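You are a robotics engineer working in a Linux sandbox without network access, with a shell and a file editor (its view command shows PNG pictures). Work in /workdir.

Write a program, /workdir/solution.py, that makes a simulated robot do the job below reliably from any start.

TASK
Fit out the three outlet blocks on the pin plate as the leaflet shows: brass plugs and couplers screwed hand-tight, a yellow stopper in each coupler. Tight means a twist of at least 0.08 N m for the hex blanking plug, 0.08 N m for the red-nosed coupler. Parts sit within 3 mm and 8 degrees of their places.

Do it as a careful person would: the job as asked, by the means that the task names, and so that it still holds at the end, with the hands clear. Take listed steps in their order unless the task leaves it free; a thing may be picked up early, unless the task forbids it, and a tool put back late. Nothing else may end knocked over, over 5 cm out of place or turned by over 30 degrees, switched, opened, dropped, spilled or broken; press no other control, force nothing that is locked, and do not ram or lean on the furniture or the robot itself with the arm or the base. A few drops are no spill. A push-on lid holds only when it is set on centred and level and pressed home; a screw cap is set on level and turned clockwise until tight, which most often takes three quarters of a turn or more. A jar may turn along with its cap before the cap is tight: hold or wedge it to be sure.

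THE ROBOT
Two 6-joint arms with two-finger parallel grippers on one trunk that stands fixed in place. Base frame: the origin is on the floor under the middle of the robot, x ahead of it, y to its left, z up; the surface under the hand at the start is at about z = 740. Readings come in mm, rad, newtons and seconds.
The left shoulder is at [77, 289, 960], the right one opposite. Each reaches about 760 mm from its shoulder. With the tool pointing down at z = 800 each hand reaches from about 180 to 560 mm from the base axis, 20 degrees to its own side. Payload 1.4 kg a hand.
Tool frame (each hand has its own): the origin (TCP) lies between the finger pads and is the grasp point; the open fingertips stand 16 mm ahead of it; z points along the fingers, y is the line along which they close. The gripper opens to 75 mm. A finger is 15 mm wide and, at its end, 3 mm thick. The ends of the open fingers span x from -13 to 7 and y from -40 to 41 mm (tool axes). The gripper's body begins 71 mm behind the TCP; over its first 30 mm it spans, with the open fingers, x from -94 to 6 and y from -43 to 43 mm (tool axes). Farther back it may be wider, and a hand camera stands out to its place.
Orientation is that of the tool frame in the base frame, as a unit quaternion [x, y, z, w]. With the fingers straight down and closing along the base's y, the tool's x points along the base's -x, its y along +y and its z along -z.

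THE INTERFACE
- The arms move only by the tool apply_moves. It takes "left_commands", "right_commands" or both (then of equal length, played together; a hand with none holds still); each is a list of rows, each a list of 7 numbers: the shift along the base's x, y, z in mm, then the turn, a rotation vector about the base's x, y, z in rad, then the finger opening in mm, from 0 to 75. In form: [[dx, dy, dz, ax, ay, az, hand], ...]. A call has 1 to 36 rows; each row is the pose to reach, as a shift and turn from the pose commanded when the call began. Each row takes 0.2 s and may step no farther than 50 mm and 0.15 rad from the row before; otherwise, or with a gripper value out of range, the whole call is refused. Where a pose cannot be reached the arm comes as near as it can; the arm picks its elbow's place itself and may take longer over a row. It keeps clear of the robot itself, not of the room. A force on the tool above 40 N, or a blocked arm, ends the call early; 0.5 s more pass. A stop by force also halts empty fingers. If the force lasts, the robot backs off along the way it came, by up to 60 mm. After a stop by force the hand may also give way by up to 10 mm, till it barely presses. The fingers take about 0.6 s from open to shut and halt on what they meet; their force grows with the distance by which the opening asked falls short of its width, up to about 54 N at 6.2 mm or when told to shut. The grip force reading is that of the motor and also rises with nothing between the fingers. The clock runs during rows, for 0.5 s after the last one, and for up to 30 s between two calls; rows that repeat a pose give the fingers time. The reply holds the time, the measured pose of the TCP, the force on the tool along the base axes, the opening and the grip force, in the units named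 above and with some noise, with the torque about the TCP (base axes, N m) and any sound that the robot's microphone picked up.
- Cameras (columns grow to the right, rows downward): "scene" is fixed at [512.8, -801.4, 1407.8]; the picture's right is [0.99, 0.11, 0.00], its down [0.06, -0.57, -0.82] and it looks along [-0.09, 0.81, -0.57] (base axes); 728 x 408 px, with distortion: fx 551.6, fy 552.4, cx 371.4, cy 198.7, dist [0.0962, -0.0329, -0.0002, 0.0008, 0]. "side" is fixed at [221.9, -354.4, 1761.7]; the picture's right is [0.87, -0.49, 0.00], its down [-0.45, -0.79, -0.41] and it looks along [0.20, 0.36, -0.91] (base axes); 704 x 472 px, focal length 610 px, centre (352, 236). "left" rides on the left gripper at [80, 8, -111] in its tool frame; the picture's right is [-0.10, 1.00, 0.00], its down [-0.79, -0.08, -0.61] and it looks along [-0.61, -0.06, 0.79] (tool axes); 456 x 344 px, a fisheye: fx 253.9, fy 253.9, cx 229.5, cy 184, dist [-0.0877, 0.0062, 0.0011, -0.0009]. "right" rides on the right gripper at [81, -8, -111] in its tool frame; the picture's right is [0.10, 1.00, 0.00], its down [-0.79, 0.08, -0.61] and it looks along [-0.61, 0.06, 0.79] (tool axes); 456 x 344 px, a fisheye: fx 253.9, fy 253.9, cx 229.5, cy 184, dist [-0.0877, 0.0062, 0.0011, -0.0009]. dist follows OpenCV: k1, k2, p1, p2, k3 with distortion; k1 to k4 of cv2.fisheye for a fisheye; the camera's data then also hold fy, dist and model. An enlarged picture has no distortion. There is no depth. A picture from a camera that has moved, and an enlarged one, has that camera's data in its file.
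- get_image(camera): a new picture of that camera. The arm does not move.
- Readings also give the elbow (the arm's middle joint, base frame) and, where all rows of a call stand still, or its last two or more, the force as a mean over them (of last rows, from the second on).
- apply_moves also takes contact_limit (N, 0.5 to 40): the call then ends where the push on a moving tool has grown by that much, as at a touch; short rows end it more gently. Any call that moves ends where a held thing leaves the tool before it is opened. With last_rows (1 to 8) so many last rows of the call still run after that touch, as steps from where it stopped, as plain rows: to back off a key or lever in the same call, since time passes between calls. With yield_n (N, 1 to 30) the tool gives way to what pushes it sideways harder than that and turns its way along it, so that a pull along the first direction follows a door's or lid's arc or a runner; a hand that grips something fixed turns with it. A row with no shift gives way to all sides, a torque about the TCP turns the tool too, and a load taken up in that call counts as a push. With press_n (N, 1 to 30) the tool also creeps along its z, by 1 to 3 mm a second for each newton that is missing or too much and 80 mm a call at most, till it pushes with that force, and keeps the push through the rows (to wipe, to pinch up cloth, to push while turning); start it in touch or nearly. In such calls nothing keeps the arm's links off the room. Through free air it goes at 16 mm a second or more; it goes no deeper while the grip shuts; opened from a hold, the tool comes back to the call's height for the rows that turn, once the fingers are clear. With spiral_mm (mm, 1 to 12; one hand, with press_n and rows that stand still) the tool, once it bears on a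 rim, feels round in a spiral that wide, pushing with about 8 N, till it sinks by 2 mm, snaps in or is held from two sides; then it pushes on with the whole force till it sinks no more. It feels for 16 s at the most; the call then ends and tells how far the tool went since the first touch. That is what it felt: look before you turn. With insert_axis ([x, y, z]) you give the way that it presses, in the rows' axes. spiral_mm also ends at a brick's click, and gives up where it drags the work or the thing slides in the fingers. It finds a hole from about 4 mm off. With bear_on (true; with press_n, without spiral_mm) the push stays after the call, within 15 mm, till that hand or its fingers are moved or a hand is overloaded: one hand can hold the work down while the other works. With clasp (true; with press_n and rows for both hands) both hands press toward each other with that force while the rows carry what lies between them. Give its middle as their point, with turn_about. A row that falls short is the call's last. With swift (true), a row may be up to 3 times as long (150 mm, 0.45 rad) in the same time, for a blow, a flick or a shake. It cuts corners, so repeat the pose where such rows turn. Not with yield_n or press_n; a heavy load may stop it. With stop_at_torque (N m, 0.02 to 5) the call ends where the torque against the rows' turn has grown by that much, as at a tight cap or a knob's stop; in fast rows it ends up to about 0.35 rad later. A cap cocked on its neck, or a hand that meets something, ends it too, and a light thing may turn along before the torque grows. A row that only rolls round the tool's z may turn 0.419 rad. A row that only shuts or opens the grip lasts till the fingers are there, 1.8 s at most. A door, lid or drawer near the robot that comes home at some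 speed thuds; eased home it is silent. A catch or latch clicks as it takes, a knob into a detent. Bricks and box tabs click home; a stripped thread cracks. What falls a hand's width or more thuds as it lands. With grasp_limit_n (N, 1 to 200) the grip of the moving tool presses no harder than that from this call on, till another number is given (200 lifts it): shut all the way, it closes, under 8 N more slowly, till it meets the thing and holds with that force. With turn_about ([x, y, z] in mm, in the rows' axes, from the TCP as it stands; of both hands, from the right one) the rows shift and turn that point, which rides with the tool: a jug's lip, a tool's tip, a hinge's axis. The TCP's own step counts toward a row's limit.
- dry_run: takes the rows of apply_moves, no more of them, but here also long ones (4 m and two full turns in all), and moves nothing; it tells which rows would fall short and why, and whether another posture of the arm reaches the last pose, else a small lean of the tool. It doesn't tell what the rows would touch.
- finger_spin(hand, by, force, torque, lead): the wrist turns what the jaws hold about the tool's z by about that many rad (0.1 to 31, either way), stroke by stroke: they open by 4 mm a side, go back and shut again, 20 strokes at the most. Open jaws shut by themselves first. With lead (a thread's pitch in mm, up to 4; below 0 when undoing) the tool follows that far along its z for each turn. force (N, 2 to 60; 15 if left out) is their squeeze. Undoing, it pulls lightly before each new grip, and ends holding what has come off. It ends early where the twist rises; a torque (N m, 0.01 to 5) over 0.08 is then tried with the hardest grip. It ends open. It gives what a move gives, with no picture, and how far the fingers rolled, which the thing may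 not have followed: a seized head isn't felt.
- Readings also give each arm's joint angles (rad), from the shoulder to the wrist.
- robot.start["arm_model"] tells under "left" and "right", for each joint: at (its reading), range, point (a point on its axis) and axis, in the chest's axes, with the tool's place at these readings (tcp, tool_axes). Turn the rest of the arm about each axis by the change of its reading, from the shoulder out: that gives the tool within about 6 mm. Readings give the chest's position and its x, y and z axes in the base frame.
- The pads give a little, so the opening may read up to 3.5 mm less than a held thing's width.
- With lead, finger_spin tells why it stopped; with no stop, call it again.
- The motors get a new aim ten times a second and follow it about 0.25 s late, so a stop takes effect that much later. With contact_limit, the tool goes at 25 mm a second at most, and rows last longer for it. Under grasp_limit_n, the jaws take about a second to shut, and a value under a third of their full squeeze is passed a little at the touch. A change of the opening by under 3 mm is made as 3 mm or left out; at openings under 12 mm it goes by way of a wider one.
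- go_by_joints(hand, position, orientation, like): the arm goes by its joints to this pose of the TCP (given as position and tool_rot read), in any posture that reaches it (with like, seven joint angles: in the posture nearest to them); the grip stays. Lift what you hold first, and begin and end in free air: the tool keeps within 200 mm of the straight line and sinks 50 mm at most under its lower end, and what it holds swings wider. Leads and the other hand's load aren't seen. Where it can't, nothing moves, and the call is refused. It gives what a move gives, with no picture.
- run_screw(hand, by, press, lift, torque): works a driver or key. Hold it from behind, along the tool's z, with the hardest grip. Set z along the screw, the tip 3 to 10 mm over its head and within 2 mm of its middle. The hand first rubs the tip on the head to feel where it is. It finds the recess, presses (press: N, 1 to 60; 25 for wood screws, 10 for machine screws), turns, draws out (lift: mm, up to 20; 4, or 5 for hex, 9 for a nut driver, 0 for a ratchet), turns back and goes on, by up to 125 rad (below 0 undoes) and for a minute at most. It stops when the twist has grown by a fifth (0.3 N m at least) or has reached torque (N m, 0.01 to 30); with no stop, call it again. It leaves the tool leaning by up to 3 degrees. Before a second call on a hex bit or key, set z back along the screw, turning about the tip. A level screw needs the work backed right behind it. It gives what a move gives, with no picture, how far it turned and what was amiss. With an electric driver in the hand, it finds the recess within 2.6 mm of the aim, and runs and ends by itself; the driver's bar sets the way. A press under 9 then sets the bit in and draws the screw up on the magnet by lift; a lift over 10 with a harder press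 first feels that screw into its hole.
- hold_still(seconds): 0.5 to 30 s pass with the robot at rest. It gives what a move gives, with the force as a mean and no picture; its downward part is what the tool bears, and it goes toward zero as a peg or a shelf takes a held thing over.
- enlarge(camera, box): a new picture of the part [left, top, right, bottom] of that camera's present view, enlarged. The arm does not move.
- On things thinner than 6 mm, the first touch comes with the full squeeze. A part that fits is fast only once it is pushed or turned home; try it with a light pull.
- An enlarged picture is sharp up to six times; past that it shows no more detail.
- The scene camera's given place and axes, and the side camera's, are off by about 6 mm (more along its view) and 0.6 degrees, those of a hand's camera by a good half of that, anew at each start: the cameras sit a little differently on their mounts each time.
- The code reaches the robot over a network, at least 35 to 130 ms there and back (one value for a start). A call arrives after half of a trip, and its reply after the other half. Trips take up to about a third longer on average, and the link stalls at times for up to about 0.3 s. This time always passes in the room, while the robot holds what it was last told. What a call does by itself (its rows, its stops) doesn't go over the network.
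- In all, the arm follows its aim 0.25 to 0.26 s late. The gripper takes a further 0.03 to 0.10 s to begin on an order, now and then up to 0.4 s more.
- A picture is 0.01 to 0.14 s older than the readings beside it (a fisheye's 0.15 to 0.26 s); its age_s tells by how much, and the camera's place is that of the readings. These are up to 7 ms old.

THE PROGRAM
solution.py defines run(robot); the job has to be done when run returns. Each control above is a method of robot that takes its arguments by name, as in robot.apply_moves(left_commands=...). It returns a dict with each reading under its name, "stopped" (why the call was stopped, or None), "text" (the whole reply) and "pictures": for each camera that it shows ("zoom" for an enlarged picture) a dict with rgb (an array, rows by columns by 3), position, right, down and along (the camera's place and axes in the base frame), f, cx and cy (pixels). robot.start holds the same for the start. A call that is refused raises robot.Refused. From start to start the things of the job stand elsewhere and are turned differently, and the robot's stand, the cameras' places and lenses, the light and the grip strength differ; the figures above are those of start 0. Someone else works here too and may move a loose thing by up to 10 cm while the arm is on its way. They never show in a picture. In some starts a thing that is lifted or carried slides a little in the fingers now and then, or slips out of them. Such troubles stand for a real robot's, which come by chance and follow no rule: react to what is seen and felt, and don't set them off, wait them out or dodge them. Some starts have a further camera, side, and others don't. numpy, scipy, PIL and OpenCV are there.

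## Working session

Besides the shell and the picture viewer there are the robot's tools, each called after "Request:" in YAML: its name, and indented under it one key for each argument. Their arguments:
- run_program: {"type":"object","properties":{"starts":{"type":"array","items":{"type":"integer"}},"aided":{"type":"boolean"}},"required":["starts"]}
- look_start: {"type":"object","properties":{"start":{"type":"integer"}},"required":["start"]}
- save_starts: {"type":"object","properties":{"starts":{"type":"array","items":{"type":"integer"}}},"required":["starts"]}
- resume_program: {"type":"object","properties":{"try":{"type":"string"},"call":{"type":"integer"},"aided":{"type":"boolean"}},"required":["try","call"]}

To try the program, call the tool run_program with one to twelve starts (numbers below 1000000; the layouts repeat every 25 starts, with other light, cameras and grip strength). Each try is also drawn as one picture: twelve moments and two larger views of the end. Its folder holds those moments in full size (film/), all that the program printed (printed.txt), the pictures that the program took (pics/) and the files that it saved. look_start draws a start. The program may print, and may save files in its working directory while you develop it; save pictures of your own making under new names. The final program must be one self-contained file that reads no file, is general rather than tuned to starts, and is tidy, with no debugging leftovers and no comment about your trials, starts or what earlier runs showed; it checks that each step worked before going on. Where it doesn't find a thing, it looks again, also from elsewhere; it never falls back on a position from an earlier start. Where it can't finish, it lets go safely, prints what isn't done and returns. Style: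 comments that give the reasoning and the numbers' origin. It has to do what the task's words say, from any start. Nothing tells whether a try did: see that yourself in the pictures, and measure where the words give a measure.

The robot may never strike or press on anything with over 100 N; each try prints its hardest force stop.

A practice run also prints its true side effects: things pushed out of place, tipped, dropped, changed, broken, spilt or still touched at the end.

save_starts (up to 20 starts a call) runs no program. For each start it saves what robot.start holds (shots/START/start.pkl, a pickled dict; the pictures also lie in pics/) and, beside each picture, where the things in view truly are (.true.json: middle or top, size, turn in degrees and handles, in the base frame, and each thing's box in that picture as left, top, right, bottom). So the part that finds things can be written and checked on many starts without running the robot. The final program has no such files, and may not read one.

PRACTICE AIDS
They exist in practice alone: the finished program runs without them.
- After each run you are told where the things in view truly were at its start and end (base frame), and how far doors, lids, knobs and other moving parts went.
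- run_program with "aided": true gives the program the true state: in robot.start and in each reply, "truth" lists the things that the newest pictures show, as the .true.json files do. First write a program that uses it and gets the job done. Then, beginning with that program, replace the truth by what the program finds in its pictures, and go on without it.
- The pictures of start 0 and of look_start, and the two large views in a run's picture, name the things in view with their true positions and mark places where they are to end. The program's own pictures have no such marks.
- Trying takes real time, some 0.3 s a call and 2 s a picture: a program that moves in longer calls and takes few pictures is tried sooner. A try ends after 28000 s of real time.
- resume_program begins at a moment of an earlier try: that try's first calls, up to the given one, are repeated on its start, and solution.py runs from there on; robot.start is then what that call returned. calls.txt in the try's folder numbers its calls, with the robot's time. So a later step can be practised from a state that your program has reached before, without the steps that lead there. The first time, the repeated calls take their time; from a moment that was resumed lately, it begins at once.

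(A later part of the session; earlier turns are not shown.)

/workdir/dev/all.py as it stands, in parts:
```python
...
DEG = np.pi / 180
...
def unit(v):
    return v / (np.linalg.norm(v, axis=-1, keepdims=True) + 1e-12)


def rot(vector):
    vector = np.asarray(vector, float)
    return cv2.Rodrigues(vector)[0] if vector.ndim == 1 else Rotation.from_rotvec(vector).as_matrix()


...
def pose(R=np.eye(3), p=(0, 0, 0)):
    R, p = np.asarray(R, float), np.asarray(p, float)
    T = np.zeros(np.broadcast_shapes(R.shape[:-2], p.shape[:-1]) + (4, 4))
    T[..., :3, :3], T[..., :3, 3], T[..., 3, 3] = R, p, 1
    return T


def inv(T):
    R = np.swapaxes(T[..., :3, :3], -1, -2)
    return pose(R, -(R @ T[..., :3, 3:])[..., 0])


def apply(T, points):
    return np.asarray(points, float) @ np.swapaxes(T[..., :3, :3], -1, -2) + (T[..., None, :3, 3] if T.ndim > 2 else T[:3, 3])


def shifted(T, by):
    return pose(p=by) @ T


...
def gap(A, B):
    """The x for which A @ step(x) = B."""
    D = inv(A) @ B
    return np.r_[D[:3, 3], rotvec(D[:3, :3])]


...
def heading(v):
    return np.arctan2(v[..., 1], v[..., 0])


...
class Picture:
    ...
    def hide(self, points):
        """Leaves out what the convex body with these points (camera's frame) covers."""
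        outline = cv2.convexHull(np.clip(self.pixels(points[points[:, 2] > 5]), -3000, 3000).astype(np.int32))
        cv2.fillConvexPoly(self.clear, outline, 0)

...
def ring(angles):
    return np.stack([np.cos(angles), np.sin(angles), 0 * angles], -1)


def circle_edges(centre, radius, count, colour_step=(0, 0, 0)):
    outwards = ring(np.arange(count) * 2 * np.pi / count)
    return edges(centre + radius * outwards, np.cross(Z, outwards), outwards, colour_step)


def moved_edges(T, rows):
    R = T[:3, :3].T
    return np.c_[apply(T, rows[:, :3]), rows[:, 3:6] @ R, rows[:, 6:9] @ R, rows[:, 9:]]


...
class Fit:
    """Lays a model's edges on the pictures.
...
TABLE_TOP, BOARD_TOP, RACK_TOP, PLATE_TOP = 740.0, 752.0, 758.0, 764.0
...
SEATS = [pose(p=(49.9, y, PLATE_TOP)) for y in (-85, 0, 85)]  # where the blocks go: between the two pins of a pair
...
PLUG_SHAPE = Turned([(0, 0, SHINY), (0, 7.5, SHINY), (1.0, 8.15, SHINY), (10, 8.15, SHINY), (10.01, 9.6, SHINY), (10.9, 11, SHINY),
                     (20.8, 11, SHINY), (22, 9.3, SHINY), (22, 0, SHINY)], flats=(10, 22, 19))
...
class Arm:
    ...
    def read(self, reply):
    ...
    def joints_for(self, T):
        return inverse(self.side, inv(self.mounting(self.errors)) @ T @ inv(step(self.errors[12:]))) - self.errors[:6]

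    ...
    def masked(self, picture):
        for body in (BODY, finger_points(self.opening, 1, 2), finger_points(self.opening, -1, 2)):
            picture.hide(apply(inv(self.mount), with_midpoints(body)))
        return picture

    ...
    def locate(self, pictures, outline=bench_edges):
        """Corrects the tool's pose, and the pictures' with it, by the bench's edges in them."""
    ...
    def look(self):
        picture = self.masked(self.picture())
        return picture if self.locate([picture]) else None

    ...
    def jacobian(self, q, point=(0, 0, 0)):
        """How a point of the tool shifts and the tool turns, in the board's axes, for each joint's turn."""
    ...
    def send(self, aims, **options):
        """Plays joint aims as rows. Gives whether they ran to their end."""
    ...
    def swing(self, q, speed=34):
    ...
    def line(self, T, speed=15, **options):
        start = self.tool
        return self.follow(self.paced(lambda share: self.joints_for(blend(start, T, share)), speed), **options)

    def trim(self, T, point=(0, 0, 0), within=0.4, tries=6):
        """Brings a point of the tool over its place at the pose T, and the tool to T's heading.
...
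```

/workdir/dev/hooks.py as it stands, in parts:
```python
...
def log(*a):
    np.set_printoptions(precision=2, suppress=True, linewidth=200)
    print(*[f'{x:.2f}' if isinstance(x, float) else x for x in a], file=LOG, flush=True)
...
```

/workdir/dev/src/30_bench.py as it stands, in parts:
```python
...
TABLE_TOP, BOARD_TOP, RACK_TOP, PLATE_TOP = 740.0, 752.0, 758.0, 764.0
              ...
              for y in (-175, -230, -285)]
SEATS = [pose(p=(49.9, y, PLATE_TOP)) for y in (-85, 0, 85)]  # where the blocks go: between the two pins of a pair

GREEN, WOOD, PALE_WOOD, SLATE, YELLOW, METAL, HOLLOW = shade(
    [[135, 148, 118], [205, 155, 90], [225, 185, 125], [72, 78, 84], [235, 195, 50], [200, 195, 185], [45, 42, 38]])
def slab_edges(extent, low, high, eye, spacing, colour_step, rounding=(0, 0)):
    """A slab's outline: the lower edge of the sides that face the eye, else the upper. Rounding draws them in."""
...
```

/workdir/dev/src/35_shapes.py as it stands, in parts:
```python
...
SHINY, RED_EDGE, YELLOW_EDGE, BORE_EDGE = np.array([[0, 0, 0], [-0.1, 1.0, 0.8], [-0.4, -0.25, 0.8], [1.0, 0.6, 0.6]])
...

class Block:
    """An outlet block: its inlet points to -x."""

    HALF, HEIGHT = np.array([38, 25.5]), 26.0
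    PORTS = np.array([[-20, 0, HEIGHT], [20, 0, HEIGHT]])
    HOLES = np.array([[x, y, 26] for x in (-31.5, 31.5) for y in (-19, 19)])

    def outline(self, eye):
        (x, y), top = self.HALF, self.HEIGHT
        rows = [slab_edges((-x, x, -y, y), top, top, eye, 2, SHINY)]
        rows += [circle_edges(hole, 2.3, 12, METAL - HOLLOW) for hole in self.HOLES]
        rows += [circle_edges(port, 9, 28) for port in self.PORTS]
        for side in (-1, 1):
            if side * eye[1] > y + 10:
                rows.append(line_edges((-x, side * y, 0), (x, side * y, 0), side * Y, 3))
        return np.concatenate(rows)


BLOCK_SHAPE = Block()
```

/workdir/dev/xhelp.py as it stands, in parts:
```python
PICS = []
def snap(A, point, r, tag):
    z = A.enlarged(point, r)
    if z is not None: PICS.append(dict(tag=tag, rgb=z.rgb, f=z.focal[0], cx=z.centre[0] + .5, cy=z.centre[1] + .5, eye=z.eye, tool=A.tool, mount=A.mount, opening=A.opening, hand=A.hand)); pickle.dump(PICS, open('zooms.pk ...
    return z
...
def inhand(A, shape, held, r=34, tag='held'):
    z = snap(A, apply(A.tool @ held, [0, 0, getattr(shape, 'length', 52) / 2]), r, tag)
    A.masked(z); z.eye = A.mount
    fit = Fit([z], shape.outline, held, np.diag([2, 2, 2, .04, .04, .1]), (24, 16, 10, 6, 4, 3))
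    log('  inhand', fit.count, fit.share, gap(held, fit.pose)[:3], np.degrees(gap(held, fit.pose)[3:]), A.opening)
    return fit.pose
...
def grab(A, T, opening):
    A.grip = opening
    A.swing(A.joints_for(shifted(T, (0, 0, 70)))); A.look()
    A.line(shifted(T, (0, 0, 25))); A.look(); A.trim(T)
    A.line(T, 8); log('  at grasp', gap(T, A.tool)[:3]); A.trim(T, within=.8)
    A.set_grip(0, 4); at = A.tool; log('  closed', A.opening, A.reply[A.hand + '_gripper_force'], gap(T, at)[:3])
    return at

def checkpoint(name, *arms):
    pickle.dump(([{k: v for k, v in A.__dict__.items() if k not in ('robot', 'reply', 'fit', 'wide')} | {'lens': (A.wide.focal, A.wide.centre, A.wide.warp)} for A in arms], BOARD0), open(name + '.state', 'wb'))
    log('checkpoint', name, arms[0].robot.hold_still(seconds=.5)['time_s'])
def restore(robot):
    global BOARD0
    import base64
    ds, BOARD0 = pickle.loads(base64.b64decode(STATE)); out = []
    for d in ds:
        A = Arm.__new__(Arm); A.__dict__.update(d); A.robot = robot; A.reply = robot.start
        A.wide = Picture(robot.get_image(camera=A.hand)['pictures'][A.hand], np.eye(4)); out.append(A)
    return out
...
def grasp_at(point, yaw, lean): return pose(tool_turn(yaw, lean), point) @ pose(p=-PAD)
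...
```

```bash
cd /workdir && cat dev/build.py dev/hooks.py dev/xhelp.py dev/e5.py dev/e6.py dev/lib.py
```

```text
import sys,glob
parts=sorted(glob.glob('/workdir/dev/src/*.py'))
s=''.join(open(p).read() for p in parts)
import base64
for extra in sys.argv[1:]: s+='\n\n'+(('STATE = %r\n'%base64.b64encode(open(extra,'rb').read())) if extra.endswith('.state') else open(extra).read())
open('/workdir/solution.py','w').write(s)
compile(s,'solution.py','exec')
import os; os.chdir('/tmp'); exec(compile(s,'solution.py','exec'),{'__name__':'x'})
import pickle, time
LOG = open('log.txt', 'w')
T0 = time.time()
def log(*a):
    np.set_printoptions(precision=2, suppress=True, linewidth=200)
    print(*[f'{x:.2f}' if isinstance(x, float) else x for x in a], file=LOG, flush=True)
def keep(r): return {k: v for k, v in r.items() if k not in ('text', 'truth', 'pictures')}
PICS = []
def snap(A, point, r, tag):
    z = A.enlarged(point, r)
    if z is not None: PICS.append(dict(tag=tag, rgb=z.rgb, f=z.focal[0], cx=z.centre[0] + .5, cy=z.centre[1] + .5, eye=z.eye, tool=A.tool, mount=A.mount, opening=A.opening, hand=A.hand)); pickle.dump(PICS, open('zooms.pkl', 'wb'))
    return z
def things(A, name):
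    r = A.robot.get_image(camera='side' if 'side' in A.robot.start['pictures'] else 'scene')
    return [((np.array(t['centre']) - BOARD0).tolist(), t['yaw'], t['tilt']) for t in r['truth'] if t['name'].startswith(name)]
def setup(robot):
    global BOARD0
    L, R = Arm(robot, 'left'), Arm(robot, 'right')
    BOARD0 = np.array([t for t in robot.start['truth'] if 'board' in t['name']][0]['centre']) * [1, 1, 0]
    for A, B in ((L, R), (R, L)):
        B.swing(inverse(B.side, pose(tool_turn(0), [250, 450 * B.side, 1000])))
        A.swing(inverse(A.side, pose(tool_turn(0), [330, 150 * A.side, 960])))
        log('fingers', A.find_fingers(), A.fit.share, A.mount[:3, 3])
        log('board', A.find_board(), A.fit.count, A.fit.share)
        for p, a in (((-20, 80, 900), (-.7, .2)), ((0, 120, 880), (.5, .3))):
            A.swing(A.joints_for(pose(tool_turn(a[0] * A.side, a[1]), np.array(p) * [1, A.side, 1]))); A.look()
    return L, R
def park(A): A.swing(inverse(A.side, pose(tool_turn(0), [250, 450 * A.side, 1000])))
def inhand(A, shape, held, r=34, tag='held'):
    z = snap(A, apply(A.tool @ held, [0, 0, getattr(shape, 'length', 52) / 2]), r, tag)
    A.masked(z); z.eye = A.mount
    fit = Fit([z], shape.outline, held, np.diag([2, 2, 2, .04, .04, .1]), (24, 16, 10, 6, 4, 3))
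    log('  inhand', fit.count, fit.share, gap(held, fit.pose)[:3], np.degrees(gap(held, fit.pose)[3:]), A.opening)
    return fit.pose
def state(A, held, goal, tag):
    x = gap(goal, A.tool @ held); now = A.tool @ held
    log(' ', tag, (now - goal)[:3, 3], 'tilt', np.degrees(now[:2, 2]), 'yaw %.1f' % np.degrees(heading(now[:3, 0])), 'F', A.force, 'T', A.torque, 'lag', np.degrees(A.aim - A.q), 'w %.1f' % A.opening, A.reply['stopped'] or '', [l for l in A.reply['text'].split('\n') if 'sound' in l or 'heard' in l])
def grab(A, T, opening):
    A.grip = opening
    A.swing(A.joints_for(shifted(T, (0, 0, 70)))); A.look()
    A.line(shifted(T, (0, 0, 25))); A.look(); A.trim(T)
    A.line(T, 8); log('  at grasp', gap(T, A.tool)[:3]); A.trim(T, within=.8)
    A.set_grip(0, 4); at = A.tool; log('  closed', A.opening, A.reply[A.hand + '_gripper_force'], gap(T, at)[:3])
    return at

def checkpoint(name, *arms):
    pickle.dump(([{k: v for k, v in A.__dict__.items() if k not in ('robot', 'reply', 'fit', 'wide')} | {'lens': (A.wide.focal, A.wide.centre, A.wide.warp)} for A in arms], BOARD0), open(name + '.state', 'wb'))
    log('checkpoint', name, arms[0].robot.hold_still(seconds=.5)['time_s'])
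def restore(robot):
    global BOARD0
    import base64
    ds, BOARD0 = pickle.loads(base64.b64decode(STATE)); out = []
    for d in ds:
        A = Arm.__new__(Arm); A.__dict__.update(d); A.robot = robot; A.reply = robot.start
        A.wide = Picture(robot.get_image(camera=A.hand)['pictures'][A.hand], np.eye(4)); out.append(A)
    return out
PAD = np.array([-1., 0, 8])
def grasp_at(point, yaw, lean): return pose(tool_turn(yaw, lean), point) @ pose(p=-PAD)
def wrench(A, point):
    tau = (A.aim - A.q - A.bias) * A.STIFFNESS
    return np.linalg.solve(A.jacobian(A.q, point).T * [.001, .001, .001, 1, 1, 1], tau)
def insert(A, shape, held, G, hover=4, depth=3, force=6):
    goal = G @ inv(held); tip = held[:3, 3]
    A.swing(A.joints_for(shifted(goal, (0, 0, 45)))); A.look(); state(A, held, G, 'above')
    A.line(shifted(goal, (0, 0, hover + 2)), 8); A.look(); A.trim(goal, tip); A.look(); state(A, held, G, 'hover')
    snap(A, G[:3, 3] + 8 * Z, 36, 'hover')
    A.trim(goal, tip); state(A, held, G, 'trim')
    A.press(shifted(goal, (0, 0, -depth)), -force * Z, tip); state(A, held, G, 'pressed')
def turn(A, held, G, by, force):
    start = A.tool; tip = held[:3, 3]; about = apply(start, tip)
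    path = [A.joints_for(turned(start, s * by * Z, about)) for s in np.linspace(0, 1, int(abs(by) / .11) + 2)[1:]]
    A.follow(path, [A.strain(q, -force * Z, point=tip) for q in path], rest=1)
    return heading((A.tool[:3, :3] @ start[:3, :3].T)[:, 0])
def base_dir(A, v): return forward(A.side, A.q)[:3, :3] @ A.tool[:3, :3].T @ np.array(v, float)
def twist(A, point):
    """force and twist that best explain the lags, friction-weighted"""
    J = A.jacobian(A.q, point).T * [.001, .001, .001, 1, 1, 1]
    M = J[:, [0, 1, 2, 5]] / (A.STIFFNESS * A.FRICTION)[:, None]
    return np.linalg.lstsq(M, (A.aim - A.q - A.bias - A.way * A.FRICTION) / A.FRICTION, rcond=None)[0]
def screw(A, shape, held, G, out, opening, strokes, force=5):
    for k in range(strokes):
        for part in range(3):
            t = turn(A, held, G, -40 * DEG, force)
            log('   stroke', k, 'turned %.1f' % np.degrees(t), (A.tool @ held - G)[:3, 3], 'tilt', np.degrees((A.tool @ held)[:2, 2]), 'wrench', wrench(A, held[:3, 3]), A.torque, 'w %.1f' % A.opening, A.reply['stopped'] or '')
            if wrench(A, held[:3, 3])[5] < -.3: log('tight'); return
        z = (A.tool @ held)[2, 3]
        A.follow([A.q]); A.set_grip(opening)
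        if k in (0, 3): snap(A, G[:3, 3] + 8 * Z, 36, 'open')
        P = pose(rot((out + 60 * DEG) * Z), (*G[:2, 3], z)) @ inv(held0)
        start = A.tool; about = G[:3, 3]
        A.follow([A.joints_for(turned(blend(start, turned(P, -120 * DEG * Z, about), s), s * 120 * DEG * Z, about)) for s in np.linspace(0, 1, 18)[1:]])
        A.trim(P, held[:3, 3], .8); A.set_grip(0)
def run(robot):
    global held0
    L, R = setup(robot); park(R)
    B = pose(p=(85, 200, BOARD_TOP))
    T = grasp_at((85, 200, BOARD_TOP + 13), 0, .25)
    at = grab(L, T, 72); held = inv(at) @ B
    L.load = 2.6; L.line(shifted(T, (0, 0, 60)))
    held = inhand(L, BLOCK_SHAPE, held, 55)
    insert(L, BLOCK_SHAPE, held, SEATS[1], 11, 0)
    L.load = 0; L.follow([L.q]); L.set_grip(72); L.line(shifted(L.tool, (0, 0, 50))); park(L)
    checkpoint('block', L, R)
    B = pose(rot(-90 * DEG * Z), (0, -285, BOARD_TOP))
    T = grasp_at((0, -285, BOARD_TOP + 21), 0, .4)
    at = grab(R, T, 36); held = inv(at) @ B
    R.line(shifted(T, (0, 0, 60))); held = inhand(R, PLUG_SHAPE, held, 24)
    out = 40 * DEG
    held0 = held = held @ pose(rot(90 * DEG * Z))
    G = pose(rot((out + 60 * DEG) * Z), (29.9, 0, 789.5))
    insert(R, PLUG_SHAPE, held, G)
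    checkpoint('mouth', L, R)
    screw(R, PLUG_SHAPE, held, G, out, 32, 24)
    R.follow([R.q]); R.set_grip(40); R.line(shifted(R.tool, (0, 0, 40))); R.look(); snap(R, G[:3, 3] + 8 * Z, 36, 'done')
    park(R); log(things(L, 'twin'), things(L, 'hex'))
    checkpoint('plug', L, R)
def run(robot):
    L, R = restore(robot)
    out = 40 * DEG; G = pose(rot((out + 60 * DEG) * Z), (29.9, 0, 789.5))
    held = inv(R.tool) @ shifted(G, (.64, -2.67, -.76)); held = inhand(R, PLUG_SHAPE, held, 24)
    state(R, held, G, 'start')
    R.follow([R.q], [R.strain(R.q, -3 * Z)]); state(R, held, G, 'eased')
    R.send([R.aim] * 3, press_n=10, spiral_mm=4, insert_axis=base_dir(R, -Z).tolist()); log(R.reply['text'][:900], R.reply['time_s'])
    state(R, held, G, 'spiral'); R.look(); held = inhand(R, PLUG_SHAPE, held, 30); state(R, held, G, 'seen')
    checkpoint('in', L, R)
import glob,pickle,json,sys
exec(compile(''.join(open(p).read() for p in sorted(glob.glob('/workdir/dev/src/*.py'))),'/workdir/dev/all.py','exec'))
open('/workdir/dev/all.py','w').write(''.join(open(p).read() for p in sorted(glob.glob('/workdir/dev/src/*.py'))))
np.set_printoptions(precision=2,suppress=True,linewidth=190)
def truth(s):
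    T={}
    for f in glob.glob(f'/workdir/shots/{s}/pics/*.true.json'):
        for t in json.load(open(f))['things']: T[(t['name'],tuple(t['centre']))]=t
    return list(T.values())
def board_of(s): return np.array([t['centre'] for t in truth(s) if 'board' in t['name']][0])*[1,1,0]
class Still:
    class Refused(Exception): pass
    def __init__(s,n): s.start=pickle.load(open(f'/workdir/shots/{n}/start.pkl','rb'))
    def get_image(s,camera): return s.start
def save(name,ims,n=3):
    h=max(i.shape[0] for i in ims);w=max(i.shape[1] for i in ims)
    M=np.zeros((h*((len(ims)+n-1)//n),w*min(n,len(ims)),3),np.uint8)
    for k,i in enumerate(ims): M[h*(k//n):h*(k//n)+i.shape[0],w*(k%n):w*(k%n)+i.shape[1]]=i
    cv2.imwrite(name,M[...,::-1])
def dots(im,uv,c=(255,0,0),r=0):
    for u in np.atleast_2d(uv):
        if np.isfinite(u).all() and np.abs(u).max()<5000: cv2.circle(im,(int(round(u[0])),int(round(u[1]))),r,c,-1)
    return im
```

```bash
cd /workdir && python3 - <<'E'
import re
p='dev/src/35_shapes.py'
s=open(p).read()
i=s.index('class Block:')
s=s[:i]+'''class Block:
    """An outlet block: its inlet points to -x."""

    HALF, HEIGHT = np.array([38.5, 25.64]), 26.0
    PORTS = np.array([[-20.1, 0, HEIGHT], [20.1, 0, HEIGHT]])
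    HOLES = np.array([[x, y, 26] for x in (-31.75, 31.75) for y in (-19.08, 19.08)])

    def outline(self, eye):
        """The chamfers mirror one thing or another, so only the holes' far sides and the far edges are used."""
        (x, y), top = self.HALF, self.HEIGHT
        rows = [circle_edges(hole, 2.5, 16, METAL - HOLLOW) for hole in self.HOLES]
        for port in self.PORTS:
            bore = circle_edges(port - 1.1 * Z, 7.77, 40, METAL - HOLLOW)
            rows.append(bore[bore[:, 6:9] @ unit(eye - port) < 0.6])
        box = slab_edges((-x, x, -y, y), top - 0.5, top - 0.5, eye, 2, SHINY)
        rows.append(box[((eye - box[:, :3]) * box[:, 6:9]).sum(1) < -3])
        return np.concatenate(rows)


BLOCK_SHAPE = Block()
'''
open(p,'w').write(s)
p='dev/src/30_bench.py'
s=open(p).read()
s=s.replace("pose(p=(49.9, y, PLATE_TOP))","pose(p=(49.9, y, PLATE_TOP - 0.5))")
open(p,'w').write(s)
E
cat dev/ba.py dev/zv.py dev/mont.py; sed -n 1,60p dev/b9.py; cat runs/013_start0/log.txt | head -40
```

```text
from scipy.optimize import least_squares
def bundle(views, rows_of, theta, free, names, rounds=(6,4,3,3), sig=.4, prior=None):
    """views: list of [picture, pose]; rows_of(theta, eye, key)->rows with the same count for all theta"""
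    theta=np.array(theta,float); free=np.array(free)
    for reach in rounds:
        M=[]
        for P,T in views:
            seen=inv(P.eye)@T; eye=inv(seen)[:3,3]; rows=rows_of(theta,eye)
            px,n=across(P,moved_edges(seen,rows)); ok,off=find_edges(P,px,n,rows[:,9:],reach); ok&=P.sees(px)
            M.append((P,seen,eye,ok,(px+off[:,None]*n)[ok],n[ok]))
        def one(m,th,x):
            P,seen,eye,ok,tg,n=m
            return ((P.pixels(apply(seen@step(x),rows_of(th,eye)[ok,:3]))-tg)*n).sum(1)
        X_=np.zeros((len(M),6)); 
        for it in range(4):
            H=np.eye(len(free))*1e-1; g=np.zeros(len(free)); keep=[]; allr=[]
            for m,x in zip(M,X_):
                def f(v):
                    th=theta.copy(); th[free]+=v[6:]; return one(m,th,x+v[:6])
                r,J=slopes(f,np.zeros(6+len(free)),np.r_[1e-3,1e-3,1e-3,1e-5,1e-5,1e-5,np.full(len(free),1e-3)])
                s=max(sig,(reach-2)/3); w=1/(1+(r/s)**2)**2/s**2; A=J.T@(J*w[:,None]); b=J.T@(w*r); A[:6,:6]+=np.diag([.01]*3+[100]*3)
                Ai=np.linalg.inv(A[:6,:6]); H+=A[6:,6:]-A[6:,:6]@Ai@A[:6,6:]; g+=b[6:]-A[6:,:6]@Ai@b[:6]; keep.append((Ai,A[:6,6:],b[:6])); allr.append(r)
            d=-np.linalg.solve(H,g); theta[free]+=d
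            for x,(Ai,B,b) in zip(X_,keep): x-=Ai@(b+B@d)
        for v,x in zip(views,X_): v[1]=v[1]@step(x)
    sd=np.sqrt(np.diag(np.linalg.inv(H))); r=np.concatenate(allr)
    print('inliers',(np.abs(r)<1).mean().round(2),'med',np.median(np.abs(r)).round(2),' '.join(f'{names[i]}={theta[i]:.2f}({s:.2f})' for i,s in zip(free,sd)))
    return theta
def masked(d):
    P=Picture(d,d['eye'])
    for body in (BODY, finger_points(d['opening'], 1, 1), finger_points(d['opening'], -1, 1)): P.hide(apply(inv(d['mount']), with_midpoints(body)))
    return P
def overlay(P,rows,T,k=1.5):
    im=cv2.resize(P.rgb,None,fx=k,fy=k,interpolation=cv2.INTER_CUBIC)
    return dots(im,(P.project(apply(T,rows[:,:3]))+.5)*k-.5,(0,255,255),1 if k>1.9 else 0)[::-1,::-1]
exec(open('/workdir/dev/lib.py').read())
Zs=pickle.load(open(f'runs/{sys.argv[1]}/zooms.pkl','rb'))
sel=eval(sys.argv[2]) if len(sys.argv)>2 else range(len(Zs))
print([(i,Zs[i]['tag']) for i in sel])
save('/tmp/m.png',[Zs[i]['rgb'][::-1,::-1] for i in sel],4)
import sys
from PIL import Image
out=sys.argv[1]; n=int(sys.argv[2]); sc=float(sys.argv[3]); fs=sys.argv[4:]
ims=[Image.open(f).convert('RGB') for f in fs]
ims=[i.resize((int(i.width*sc),int(i.height*sc)),Image.LANCZOS) for i in ims]
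w=max(i.width for i in ims);h=max(i.height for i in ims)
M=Image.new('RGB',(w*n,h*((len(ims)+n-1)//n)))
for k,i in enumerate(ims): M.paste(i,(w*(k%n),h*(k//n)))
M.save(out)
exec(open('/workdir/dev/lib.py').read()); exec(open('/workdir/dev/ba.py').read())
L=lambda r:pickle.load(open(f'runs/{r}_start0/zooms.pkl','rb'))
a,b=L('012'),L('013'); V=[]
def hb(d,lean,h,dz): return d['tool']@inv(pose(tool_turn(0,lean),(0,0,h))@pose(p=dz))
for d,T in [(a[6],hb(a[6],.25,17,(0,0,-4))),(a[7],SEATS[2]),(a[8],SEATS[2]),(a[9],hb(a[9],.35,17,(0,0,-4))),(a[10],SEATS[1]),(a[11],SEATS[1]),(b[0],hb(b[0],.25,13,(1,0,-8))),(b[3],SEATS[1]),(b[4],SEATS[1]),(a[0],pose(p=(85,200,752))),(a[1],pose(p=(85,200,752)))]:
    P=masked(d); f=Fit([P],BLOCK_SHAPE.outline,T,np.diag([3,3,3,.02,.02,.02]),(24,16,10,6,4,3)); print(d['tag'],f.count,round(f.share,2),gap(T,f.pose))
    if f.share>.5: V.append([P,f.pose])
names='hx hy hr px pr bx by br bd'.split()

V=V[:9]
def rows_of(t,eye,box=True):
    rows=[circle_edges(np.array([x*t[0],y*t[1],26]),t[2],16,METAL-HOLLOW) for x in(-1,1) for y in (-1,1)]
    for x in (-1,1):
        c=circle_edges(np.array([x*t[3],0,26-t[8]]),t[7],32,METAL-HOLLOW); rows.append(c[c[:,6:9]@unit(eye-[20*x,0,26])<.6])
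    for s in (-1,1) if box else ():
        if s*eye[0]<38: rows+=[line_edges((s*38,-24,25.5),(s*38,24,25.5),s*X,2)+np.r_[s*(t[5]-38),np.zeros(11)]]
        if s*eye[1]<20: rows+=[line_edges((-36,s*25.5,25.5),(36,s*25.5,25.5),s*Y,2)+np.r_[0,s*(t[6]-25.5),np.zeros(10)]]
    return np.concatenate(rows)
t=bundle(V,lambda t,e:rows_of(t,e,False),[31.75,19.05,2.5,20,9,38,25.4,7.7,1.1],[1,2,3,7,8],names,(8,8,6,4,3,3))
t=bundle(V,rows_of,t,[1,2,3,5,6,7,8],names,(4,3,3))
for P,T in V: print(T[:3,3],np.degrees(rotvec(T[:3,:3])))
save('/tmp/m.png',[overlay(P,rows_of(t,apply(inv(T),P.eye[:3,3])),T,2) for P,T in (V[2],V[7])],2)
fingers True 0.81 [  78.11    7.42 -109.87]
board True 490 0.81
fingers True 0.80 [  80.     -8.13 -107.73]
board True 548 0.90
  at grasp [0.75 0.16 0.28]
  closed 50.70 54.10 [1.06 0.74 1.04]
  inhand 116 0.78 [ 1.43  0.55 -0.4 ] [-0.6  -0.05 -0.61] 50.70
  above [-1.39  2.58 44.56] tilt [0.07 0.06] yaw 0.2 F [-2.66  1.84 -2.62] T [-0.01  0.01 -0.01] lag [ 0.3   0.37 -1.86  0.56  0.77  0.27] w 50.7  []
  hover [ 0.17  0.08 11.5 ] tilt [0.15 0.25] yaw 0.2 F [ 0.5  1.1 -2.2] T [-0.02 -0.01 -0.02] lag [ 0.31 -0.11 -0.58 -0.06  0.63  0.19] w 50.7  []
  trim [ 0.17  0.08 11.5 ] tilt [0.15 0.25] yaw 0.2 F [ 0.5  1.1 -2.2] T [-0.02 -0.01 -0.02] lag [ 0.31 -0.11 -0.58 -0.06  0.63  0.19] w 50.7  []
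  pressed [-0.22  0.99 -2.15] tilt [ 0.11 -0.23] yaw 0.0 F [-2.47  1.73  3.22] T [-0.13 -0.21 -0.02] lag [ 0.27  1.57  0.74  0.2   0.19 -0.38] w 50.7  []
checkpoint block 75.00
  at grasp [ 0.73 -1.02  0.63]
  closed 18.10 54.10 [1.48 0.11 1.96]
  inhand 52 0.60 [ 0.13  1.3  -0.65] [ 0.05 -0.84 -0.72] 18.10
  above [ 1.74 -1.44 42.97] tilt [0.03 0.08] yaw 99.9 F [-3.88 -2.65 -0.94] T [-0.03  0.01 -0.05] lag [-0.08  0.68 -0.69  0.38 -0.19 -0.54] w 18.1  []
  hover [-1.05  0.17  3.86] tilt [-0.44  0.22] yaw 100.1 F [-0.4 -0.4 -1.3] T [-0.04  0.02 -0.03] lag [ 0.08  0.26  0.36 -0.53  0.19  0.09] w 18.1  []
  trim [ 0.71 -0.44  0.79] tilt [-0.83  0.71] yaw 100.0 F [ 1.2  1.2 -0.8] T [0.01 0.01 0.  ] lag [ 0.03 -0.08  0.32 -0.07 -0.04  0.13] w 18.1  []
  pressed [ 0.64 -2.67 -0.76] tilt [0.07 0.2 ] yaw 99.9 F [-0.37  0.    7.75] T [-0.03 -0.08  0.  ] lag [ 0.05  2.98  1.45 -0.02  0.57 -0.28] w 18.1  []
checkpoint mouth 115.70
   stroke 0 turned -40.1 [ 5.61  1.64 -0.18] tilt [-0.87 -0.65] wrench [-2.02 -1.34 -3.23  0.13 -0.32 -0.07] [ 0.06 -0.07  0.  ] w 18.1 
   stroke 0 turned -40.1 [ 9.24  1.67 -0.03] tilt [-1.56 -0.02] wrench [ 1.43  2.71 -5.33 -0.69  0.51 -0.19] [ 0.04 -0.09  0.04] w 18.1 
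   stroke 0 turned -39.7 [ 6.92  0.42 -0.17] tilt [-0.83  1.43] wrench [ 6.31  7.03 -4.97 -1.81  1.73 -0.64] [ 0.01 -0.02  0.01] w 18.1 
tight
[([38.0, 0.0, 776.0], 0.0, 0), ([73.0, 287.0, 765.0], 0.0, 0), ([-128.0, 181.0, 765.0], 33.0, 0)] [([149.0, -42.0, 763.0], 80.0, 0), ([137.0, -146.0, 763.0], 153.0, 0), ([25.0, 0.0, 796.0], -108.0, 40)]
checkpoint plug 135.00
```

```bash
cd /workdir && cat >> dev/xhelp.py <<'E'
def hull(shape):
    return np.concatenate([shape.radius * 1.08 * ring(np.arange(12) * np.pi / 6) + h * Z for h in (-.5, shape.length + .5)])
def measure(A, shape, held, seat, port, tag='m', r=50, doubt=(1, 1, 1, .02, .02, .05)):
    """relative measure of the held part and the block in one zoom"""
    z = snap(A, apply(seat, [port[0] - seat[0, 3], 0, 26]) * .6 + .4 * apply(seat, [0, 0, 26]), r, tag)
    A.masked(z); z.eye = A.mount
    fit = Fit([z], shape.outline, held, np.diag(doubt), (10, 6, 4, 3))
    z.hide(apply(inv(A.mount) @ fit.pose, hull(shape)))
    before = A.tool
    ok = A.locate([z], lambda e: np.concatenate([moved_edges(seat, BLOCK_SHAPE.outline(apply(inv(seat), e)))]))
    PICS[-1].update(held=fit.pose, tool=A.tool, eye=A.tool @ A.mount); pickle.dump(PICS, open('zooms.pkl', 'wb'))
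    log('    see', tag, 'part', fit.count, '%.2f' % fit.share, gap(held, fit.pose)[:3], np.degrees(gap(held, fit.pose)[3:]), 'block', ok, A.fit.count, '%.2f' % A.fit.share, (A.tool - before)[:3, 3])
    return fit.pose
def brief(A, held, G, tag):
    now = A.tool @ held
    log(' ', tag, (now - G)[:3, 3], 'tilt', np.degrees(now[:2, 2]), 'yaw %.1f' % np.degrees(heading(now[:3, 0])), 'lag', np.degrees(A.aim - A.q - A.bias), 'F', A.force, A.reply['stopped'] or '')
E
cat > dev/e7.py <<'E'
def run(robot):
    L, R = restore(robot)
    B = pose(rot(-90 * DEG * Z), (0, -285, BOARD_TOP))
    T = grasp_at((0, -285, BOARD_TOP + 19), 0, .25)
    at = grab(R, T, 36); held = inv(at) @ B
    R.line(shifted(T, (0, 0, 60))); held = inhand(R, PLUG_SHAPE, held, 24)
    out = 40 * DEG
    held = held @ pose(rot(90 * DEG * Z))
    G = pose(rot((out + 30 * DEG) * Z), (29.8, 0, 789.5))
    goal = G @ inv(held); tip = held[:3, 3]
    R.swing(R.joints_for(shifted(goal, (0, 0, 45)))); R.look(); brief(R, held, G, 'above')
    R.line(shifted(goal, (0, 0, 8)), 8); R.look(); held = measure(R, PLUG_SHAPE, held, SEATS[1], G[:3, 3]); brief(R, held, G, 'hover')
    pickle.dump((held, G), open('held.pkl', 'wb')); R.held, R.G = held, G
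    checkpoint('hover', L, R)
    for off in [(0, 0), (1, 0), (0, 1), (-1, 0), (0, -1), (2, 0), (0, 2), (-2, 0), (0, -2)]:
        log('offset', off)
        goal = shifted(G, (*off, 0)) @ inv(held); tip = held[:3, 3]
        R.line(shifted(goal, (0, 0, 14)), 8)
        R.line(shifted(goal, (0, 0, 5)), 4); brief(R, held, G, 'hover')
        for k in range(2):
            now = R.tool @ held; d = R.jacobian(R.q, tip)[:3, 1]; d = d / -d[2]
            R.trim(shifted(goal, -d * (now[2, 3] - G[2, 3]) * [1, 1, 0]), tip, .3); brief(R, held, G, 'trim')
        arm = -R.jacobian(R.q, tip)[2, 1]
        for k in range(5):
            aim = R.aim.copy(); aim[1] += 3.5 / arm
            R.send([aim, aim]); brief(R, held, G, 'down')
        h2 = measure(R, PLUG_SHAPE, held, SEATS[1], G[:3, 3]); brief(R, h2, G, 'SEEN')
E
python3 dev/build.py dev/hooks.py dev/xhelp.py runs/013_start0/block.state dev/e7.py
```

```text
(no output)
```

Request:
resume_program:
  try: "013_start0"
  call: 47
  aided: true

```text
start 0: the program ran to its end; ended at 265 s after 179 calls; force stops 0; side effects: ob plug2 is still touched; picture: runs/016_start0/film.png
truly, at the start (base frame, mm): twin-port outlet block middle [468.0, 235.0, 765.0], turned 0.0 degrees; yellow dust stopper middle [225.0, -190.0, 749.0], turned -95.0 degrees; twin-port outlet block middle [468.0, 322.0, 765.0], turned 0.0 degrees; yellow dust stopper middle [310.0, -195.0, 761.0], turned -90.0 degrees; twin-port outlet block middle [267.0, 216.0, 765.0], turned 33.0 degrees; yellow dust stopper middle [310.0, -250.0, 761.0], turned -90.0 degrees; hex blanking plug middle [544.0, -7.0, 763.0], turned 80.0 degrees; red-nosed coupler middle [551.0, -169.0, 760.0], turned 86.0 degrees; hex blanking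 plug middle [532.0, -111.0, 763.0], turned 153.0 degrees; red-nosed coupler middle [480.0, -195.0, 777.0], turned -90.0 degrees; hex blanking plug middle [395.0, -250.0, 763.0], turned -90.0 degrees; red-nosed coupler middle [527.0, -251.0, 762.0], turned -11.0 degrees; outlet parts board middle [395.0, 35.0, 749.0], turned -90.0 degrees; pin plate middle [437.0, 35.0, 762.0], turned -90.0 degrees; outlet block leaflet middle [730.0, 12.0, 873.0], turned -83.0 degrees
truly, at the end (base frame, mm): twin-port outlet block middle [433.0, 35.0, 776.0], turned 0.0 degrees; yellow dust stopper middle [225.0, -190.0, 749.0], turned -95.0 degrees; twin-port outlet block middle [468.0, 322.0, 765.0], turned 0.0 degrees; yellow dust stopper middle [310.0, -195.0, 761.0], turned -90.0 degrees; twin-port outlet block middle [267.0, 216.0, 765.0], turned 33.0 degrees; yellow dust stopper middle [310.0, -250.0, 761.0], turned -90.0 degrees; hex blanking plug middle [544.0, -7.0, 763.0], turned 80.0 degrees; red-nosed coupler middle [551.0, -169.0, 760.0], turned 86.0 degrees; hex blanking plug middle [532.0, -111.0, 763.0], turned 153.0 degrees; red-nosed coupler middle [480.0, -195.0, 777.0], turned -90.0 degrees; hex blanking plug middle [424.0, 32.0, 800.0], turned -21.0 degrees; red-nosed coupler middle [527.0, -251.0, 762.0], turned -12.0 degrees; pin plate middle [437.0, 35.0, 762.0], turned -90.0 degrees; outlet parts board middle [395.0, 35.0, 749.0], turned -90.0 degrees; outlet block leaflet middle [730.0, 12.0, 873.0], turned -83.0 degrees
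```

```bash
cd /workdir && cat runs/016_start0/log.txt | cut -c1-170 | awk '!/ down /{print; n=0} / down /{n++; if(n>=2 && n!=4) print}'; python3 dev/zv.py 016_start0 "[1,2,3,4,5,6,7,8]"
```

```text
  at grasp [ 1.01 -1.37  0.69]
  closed 17.80 53.60 [0.41 0.41 3.62]
  inhand 43 0.59 [-0.22 -1.1   1.85] [ 1.22  0.06 -0.06] 17.80
  above [ 7.62 -4.55 41.77] tilt [0.02 0.21] yaw 69.7 lag [ 0.18  0.94 -1.06  0.56 -0.38 -0.31] F [-2.2  -1.75 -0.89] 
    see m part 57 0.73 [ 1.59  0.18 -1.99] [-0.06  1.22  0.73] block True 97 0.81 [ 0.31 -1.84  0.06]
  hover [-5.31  0.41  2.82] tilt [0.88 1.4 ] yaw 70.8 lag [ 0.17 -1.43  1.06 -0.62 -0.14  0.28] F [ 2.74  2.05 -0.5 ] 
checkpoint hover 101.40
offset (0, 0)
  hover [ 0.75 -1.02  3.19] tilt [0.21 0.27] yaw 69.9 lag [-0.02 -1.15  0.98 -0.72 -0.36  0.36] F [ 2.56  2.23 -0.68] 
  trim [0.67 0.48 0.38] tilt [ 0.25 -0.22] yaw 70.1 lag [ 0.02 -1.08  0.17 -0.26 -0.38 -0.21] F [ 1.2  0.8 -0.9] 
  trim [-0.35  0.18  4.49] tilt [0.18 0.05] yaw 70.2 lag [-0.09 -0.63  0.23 -0.27 -0.07 -0.19] F [-0.3  1.  -1.9] 
  down [-0.26 -0.37  4.08] tilt [0.28 0.11] yaw 70.1 lag [-0.02  0.11  0.29 -0.36 -0.05 -0.21] F [ 0.5 -0.1 -0.3] 
  down [ 0.29 -0.31  4.  ] tilt [-0.03  0.15] yaw 70.0 lag [-0.07  0.71 -0.11  0.07 -0.3  -0.26] F [-0.2  0.5  1.1] 
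  down [-0.98 -0.88 -0.13] tilt [0.44 0.49] yaw 70.0 lag [-0.09  0.88  0.19 -0.16 -0.26 -0.31] F [-1.4 -0.4  1.9] 
    see m part 63 0.79 [ 0.23 -0.01 -0.23] [-0.03  0.06 -1.57] block True 110 1.00 [-2.12  0.57  0.33]
  SEEN [-2.97 -0.16 -0.04] tilt [0.39 0.67] yaw 68.1 lag [-0.09  0.88  0.19 -0.16 -0.26 -0.31] F [-1.4 -0.4  1.9] 
offset (1, 0)
  hover [-0.95 -0.18  5.81] tilt [0.27 0.37] yaw 69.8 lag [-0.02 -0.65  0.65 -0.95 -0.51 -0.05] F [-0.98 -1.01 -0.5 ] 
  trim [0.04 0.43 3.61] tilt [ 0.26 -0.04] yaw 70.0 lag [ 0.09 -0.63  0.11 -0.26 -0.08  0.13] F [-0.4 -0.3 -1.4] 
  trim [2.7  1.79 4.97] tilt [-0.27 -0.29] yaw 70.1 lag [ 0.09 -0.58  0.28 -0.52  0.02  0.16] F [-1.3 -0.8 -0.5] 
  down [3.04 2.56 2.26] tilt [-0.48 -0.42] yaw 70.2 lag [ 0.03  0.22 -0.34  0.34  0.01  0.25] F [ 1.8  0.1 -0.4] 
  down [1.73 1.66 1.56] tilt [-0.15 -0.08] yaw 70.1 lag [-0.01  0.41 -0.05 -0.19 -0.08  0.09] F [-0.7 -1.3 -0.6] 
  down [1.94 2.34 0.6 ] tilt [-0.04 -0.02] yaw 70.0 lag [-0.05  0.8   0.54 -0.47 -0.09 -0.01] F [-0.1 -0.1  0.1] 
    see m part 63 0.81 [ 0.06  0.18 -0.06] [ 0.4   0.02 -3.03] block True 110 1.00 [ 0.27 -1.54 -0.28]
  SEEN [2.11 0.87 0.25] tilt [ 0.27 -0.04] yaw 66.7 lag [-0.05  0.8   0.54 -0.47 -0.09 -0.01] F [-0.1 -0.1  0.1] 
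offset (0, 1)
  hover [-1.74  1.8   4.79] tilt [ 0.36 -0.  ] yaw 70.0 lag [ 0.05 -0.74  0.57 -0.65 -0.1   0.2 ] F [ 0.59 -0.14 -0.36] 
  trim [1.68 2.06 4.46] tilt [-0.39 -0.14] yaw 70.2 lag [ 0.14 -0.57  0.12  0.06 -0.02 -0.12] F [ 1.4 -0.1 -1. ] 
  trim [1.69 3.03 5.69] tilt [-0.29 -0.27] yaw 70.0 lag [ 0.13 -0.65  0.55 -1.02 -0.33  0.42] F [-0.2 -0.4 -1.2] 
  down [1.55 3.03 1.24] tilt [-0.28 -0.46] yaw 69.8 lag [ 0.18  0.18 -0.52  0.17 -0.24  0.19] F [ 1.   0.2 -0.1] 
  down [1.27 3.34 0.74] tilt [-0.34 -0.37] yaw 69.8 lag [ 0.09  0.56 -0.59  0.27 -0.36  0.11] F [2.5 1.8 0. ] 
  down [ 0.56  2.8  -0.01] tilt [-0.07 -0.16] yaw 69.9 lag [ 0.09  1.11 -0.23 -0.18 -0.33  0.23] F [-1.5 -1.6  0.1] 
    see m part 53 0.71 [ 0.04  0.1  -0.08] [0.13 0.17 0.52] block True 111 1.00 [-1.05 -0.51  0.17]
  SEEN [-0.52  2.32  0.09] tilt [0.02 0.05] yaw 70.0 lag [ 0.09  1.11 -0.23 -0.18 -0.33  0.23] F [-1.5 -1.6  0.1] 
offset (-1, 0)
  hover [-2.24 -0.85  3.03] tilt [0.39 0.16] yaw 69.7 lag [-0.12 -0.76  0.23 -0.38 -0.26 -0.  ] F [ 2.38  2.12 -0.69] 
  trim [-0.69  1.05  3.4 ] tilt [ 0.31 -0.5 ] yaw 69.7 lag [-0.01 -0.7   0.17 -0.15  0.18 -0.09] F [ 0.4 -0.1 -0.7] 
  trim [0.14 0.69 3.46] tilt [-0.04 -0.24] yaw 70.2 lag [-0.08 -0.69  0.15 -0.1  -0.05 -0.44] F [-2.  -0.5 -1.7] 
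  down [-0.04 -0.44  1.31] tilt [ 0.05 -0.18] yaw 70.3 lag [ 0.    0.14 -0.36  0.27 -0.02 -0.28] F [0.  0.5 0.4] 
  down [-0.54 -0.78 -0.24] tilt [ 0.06 -0.01] yaw 70.4 lag [-0.05  0.48 -0.58  0.43 -0.13 -0.22] F [-0.6 -0.7 -0.1] 
  down [ 1.25 -1.03 -2.3 ] tilt [-0.04  0.33] yaw 70.3 lag [-0.03  0.59  0.31  0.09 -0.46 -0.17] F [-1.6 -1.8 -1.3] 
    see m part 42 0.53 [ 1.47  0.23 -0.55] [ 1.06 -1.73  1.41] block True 86 0.80 [-1.19  1.06 -1.2 ]
  SEEN [ 0.22  1.26 -4.1 ] tilt [ 0.69 -1.09] yaw 71.7 lag [-0.03  0.59  0.31  0.09 -0.46 -0.17] F [-1.6 -1.8 -1.3] 
offset (0, -1)
  hover [-2.12 -1.14  6.3 ] tilt [0.46 0.32] yaw 69.9 lag [ 0.02 -0.83  1.12 -1.39 -0.32  0.08] F [-1.39 -1.14 -0.62] 
  trim [2.24 1.86 4.89] tilt [-0.51 -0.72] yaw 70.1 lag [ 0.08 -0.64  0.28 -0.39 -0.22  0.27] F [ 1.2  0.9 -1. ] 
  trim [3.55 1.83 7.06] tilt [-0.73 -0.95] yaw 70.0 lag [ 0.15 -0.47  0.4  -0.59  0.11  0.23] F [ 1.3  0.7 -0.9] 
  down [3.41 1.9  5.7 ] tilt [-0.75 -0.96] yaw 70.1 lag [ 0.12  0.29  0.17 -0.32  0.11  0.3 ] F [-1.6 -1.1 -0.2] 
  down [2.34 1.59 3.25] tilt [-0.53 -0.68] yaw 70.0 lag [ 0.04  0.37  0.25 -0.42  0.    0.18] F [-0.7 -1.  -0.1] 
  down [ 1.5  -0.18 -1.97] tilt [-0.25 -0.51] yaw 70.0 lag [ 0.13  0.94 -0.49  0.21  0.04  0.21] F [-0.1 -1.1 -0.4] 
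    see m part 61 0.75 [0.68 0.11 0.01] [ 0.3  -1.61  1.29] block True 109 1.00 [-1.19  0.38  0.71]
  SEEN [ 0.56  0.94 -1.22] tilt [-0.81 -2.29] yaw 71.3 lag [ 0.13  0.94 -0.49  0.21  0.04  0.21] F [-0.1 -1.1 -0.4] 
offset (2, 0)
  hover [ 1.65 -0.69  5.94] tilt [0.07 0.09] yaw 70.4 lag [ 0.16  0.72  0.35 -0.57 -0.24  0.07] F [-0.48 -0.23  0.43] 
  trim [3.6  1.32 1.41] tilt [-0.   -0.33] yaw 70.2 lag [ 0.19  0.16  0.36 -0.38  0.31 -0.14] F [-0.3  0.3 -0.7] 
  trim [2.41 0.79 0.52] tilt [ 0.2  -0.37] yaw 70.0 lag [ 0.19  0.41 -0.3   0.33 -0.14 -0.33] F [0.8 0.9 0.2] 
  down [1.54 0.91 0.22] tilt [ 0.2  -0.38] yaw 70.1 lag [ 0.11  1.43 -0.76  0.6  -0.13 -0.34] F [-0.2 -1.4  1. ] 
  down [1.32 0.8  0.1 ] tilt [ 0.25 -0.05] yaw 70.2 lag [ 0.02  1.53 -0.19  0.08 -0.35 -0.3 ] F [-2.6 -2.1  1.3] 
  down [ 1.15  0.75 -0.01] tilt [ 0.51 -0.01] yaw 70.2 lag [ 0.05  2.05  0.37 -0.4  -0.21 -0.25] F [-2.1 -0.8  3.3] 
    see m part 63 0.81 [0.71 0.15 0.03] [ 0.3  -1.43 -0.54] block True 110 1.00 [ 1.6  -0.38  0.25]
  SEEN [2.9  1.06 0.27] tilt [ 0.19 -1.4 ] yaw 69.6 lag [ 0.05  2.05  0.37 -0.4  -0.21 -0.25] F [-2.1 -0.8  3.3] 
offset (0, 2)
  hover [-1.48  0.16  2.02] tilt [0.68 0.29] yaw 70.0 lag [ 0.28 -1.09  0.65 -0.82 -0.08  0.44] F [ 2.66  1.77 -0.4 ] 
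  trim [0.8  2.51 1.95] tilt [-0.2  -0.23] yaw 69.9 lag [ 0.19 -0.62 -0.33 -0.17  0.07  0.27] F [ 4.4  3.6 -1.3] 
  trim [0.8  2.51 1.95] tilt [-0.2  -0.23] yaw 69.9 lag [ 0.19 -0.62 -0.33 -0.17  0.07  0.27] F [ 4.4  3.6 -1.3] 
  down [1.32 2.88 0.39] tilt [-0.43 -0.11] yaw 70.0 lag [ 0.1   0.04 -0.4   0.15 -0.16  0.35] F [ 1.3 -1.1  0.1] 
  down [1.41 2.67 0.28] tilt [-0.43 -0.11] yaw 70.0 lag [ 0.13  0.46 -0.44  0.18 -0.16  0.37] F [0.5 0.4 0. ] 
  down [1.26 2.54 0.06] tilt [-0.16 -0.08] yaw 69.9 lag [ 0.19  0.97  0.1  -0.28 -0.03  0.28] F [0.8 0.4 3.4] 
    see m part 58 0.71 [0.63 0.11 0.09] [ 0.33 -1.43  1.26] block True 111 1.00 [-1.19  0.04 -0.21]
  SEEN [ 0.24  3.2  -0.06] tilt [-0.47 -1.52] yaw 71.2 lag [ 0.19  0.97  0.1  -0.28 -0.03  0.28] F [0.8 0.4 3.4] 
offset (-2, 0)
  hover [-2.27  0.76  6.52] tilt [ 0.13 -0.05] yaw 70.0 lag [ 0.11  0.5   0.89 -0.79 -0.2   0.26] F [-0.39 -0.13  0.26] 
  trim [-0.39  1.77  4.67] tilt [-0.19 -0.16] yaw 69.9 lag [ 0.1   0.23  0.96 -1.11 -0.22  0.23] F [-0.5  0.   0.4] 
  trim [-0.6   0.92 -0.83] tilt [-0.16 -0.16] yaw 69.9 lag [ 0.15  0.18 -0.21 -0.06 -0.46  0.28] F [2.5 1.2 0.6] 
  down [ 0.32  0.76 -2.68] tilt [-0.37 -0.05] yaw 69.9 lag [ 0.14  0.84 -0.35  0.33 -0.7   0.28] F [ 1.5  1.1 -0.5] 
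  down [ 0.79 -0.17 -2.77] tilt [-0.25  0.18] yaw 69.9 lag [ 0.21  0.96  0.19 -0.18 -0.78  0.37] F [-2.6 -1.3  0.2] 
  down [ 0.4   0.26 -2.78] tilt [-0.23  0.18] yaw 69.8 lag [ 0.15  1.79  0.17 -0.16 -0.8   0.24] F [-2.4 -1.4  2. ] 
    see m part 45 0.58 [1.26 0.28 0.58] [ 0.55 -2.63  0.87] block True 109 1.00 [-0.54 -0.58 -0.27]
  SEEN [ 0.13  1.09 -2.44] tilt [-0.83 -2.83] yaw 70.5 lag [ 0.15  1.79  0.17 -0.16 -0.8   0.24] F [-2.4 -1.4  2. ] 
offset (0, -2)
  hover [-0.12 -4.1   3.08] tilt [0.18 0.7 ] yaw 70.2 lag [ 0.16 -1.06  0.81 -0.88 -0.07 -0.06] F [ 2.3   2.01 -0.25] 
  trim [ 2.27 -0.68  4.6 ] tilt [-0.35  0.02] yaw 70.1 lag [ 0.11 -0.83  0.65 -0.47  0.08 -0.31] F [ 0.2 -0.3 -0.6] 
  trim [ 1.01 -0.11  4.73] tilt [-0.2  -0.06] yaw 69.9 lag [ 0.03 -0.56  0.16 -0.05  0.17  0.14] F [ 3.3  1.8 -0.6] 
  down [-0.68 -2.16  1.04] tilt [0.14 0.3 ] yaw 69.7 lag [ 0.06  0.21 -0.56  0.27  0.08 -0.02] F [ 0.6  0.7 -0.5] 
  down [-1.05 -1.91  1.43] tilt [0.27 0.53] yaw 69.7 lag [-0.02  0.32  0.1  -0.33 -0.02 -0.07] F [ 0.8 -0.6 -0.8] 
  down [-0.52 -2.35 -0.16] tilt [0.27 0.54] yaw 69.7 lag [ 0.05  1.   -0.02 -0.09 -0.01 -0.  ] F [-0.9 -0.6  0.1] 
    see m part 62 0.78 [ 0.31  0.06 -0.23] [0.12 0.74 0.79] block True 109 1.00 [ 0.32 -0.33  0.09]
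  SEEN [-0.11 -2.41 -0.3 ] tilt [0.53 1.28] yaw 70.5 lag [ 0.05  1.   -0.02 -0.09 -0.01 -0.  ] F [-0.9 -0.6  0.1] 
[(1, 'm'), (2, 'm'), (3, 'm'), (4, 'm'), (5, 'm'), (6, 'm'), (7, 'm'), (8, 'm')]
```

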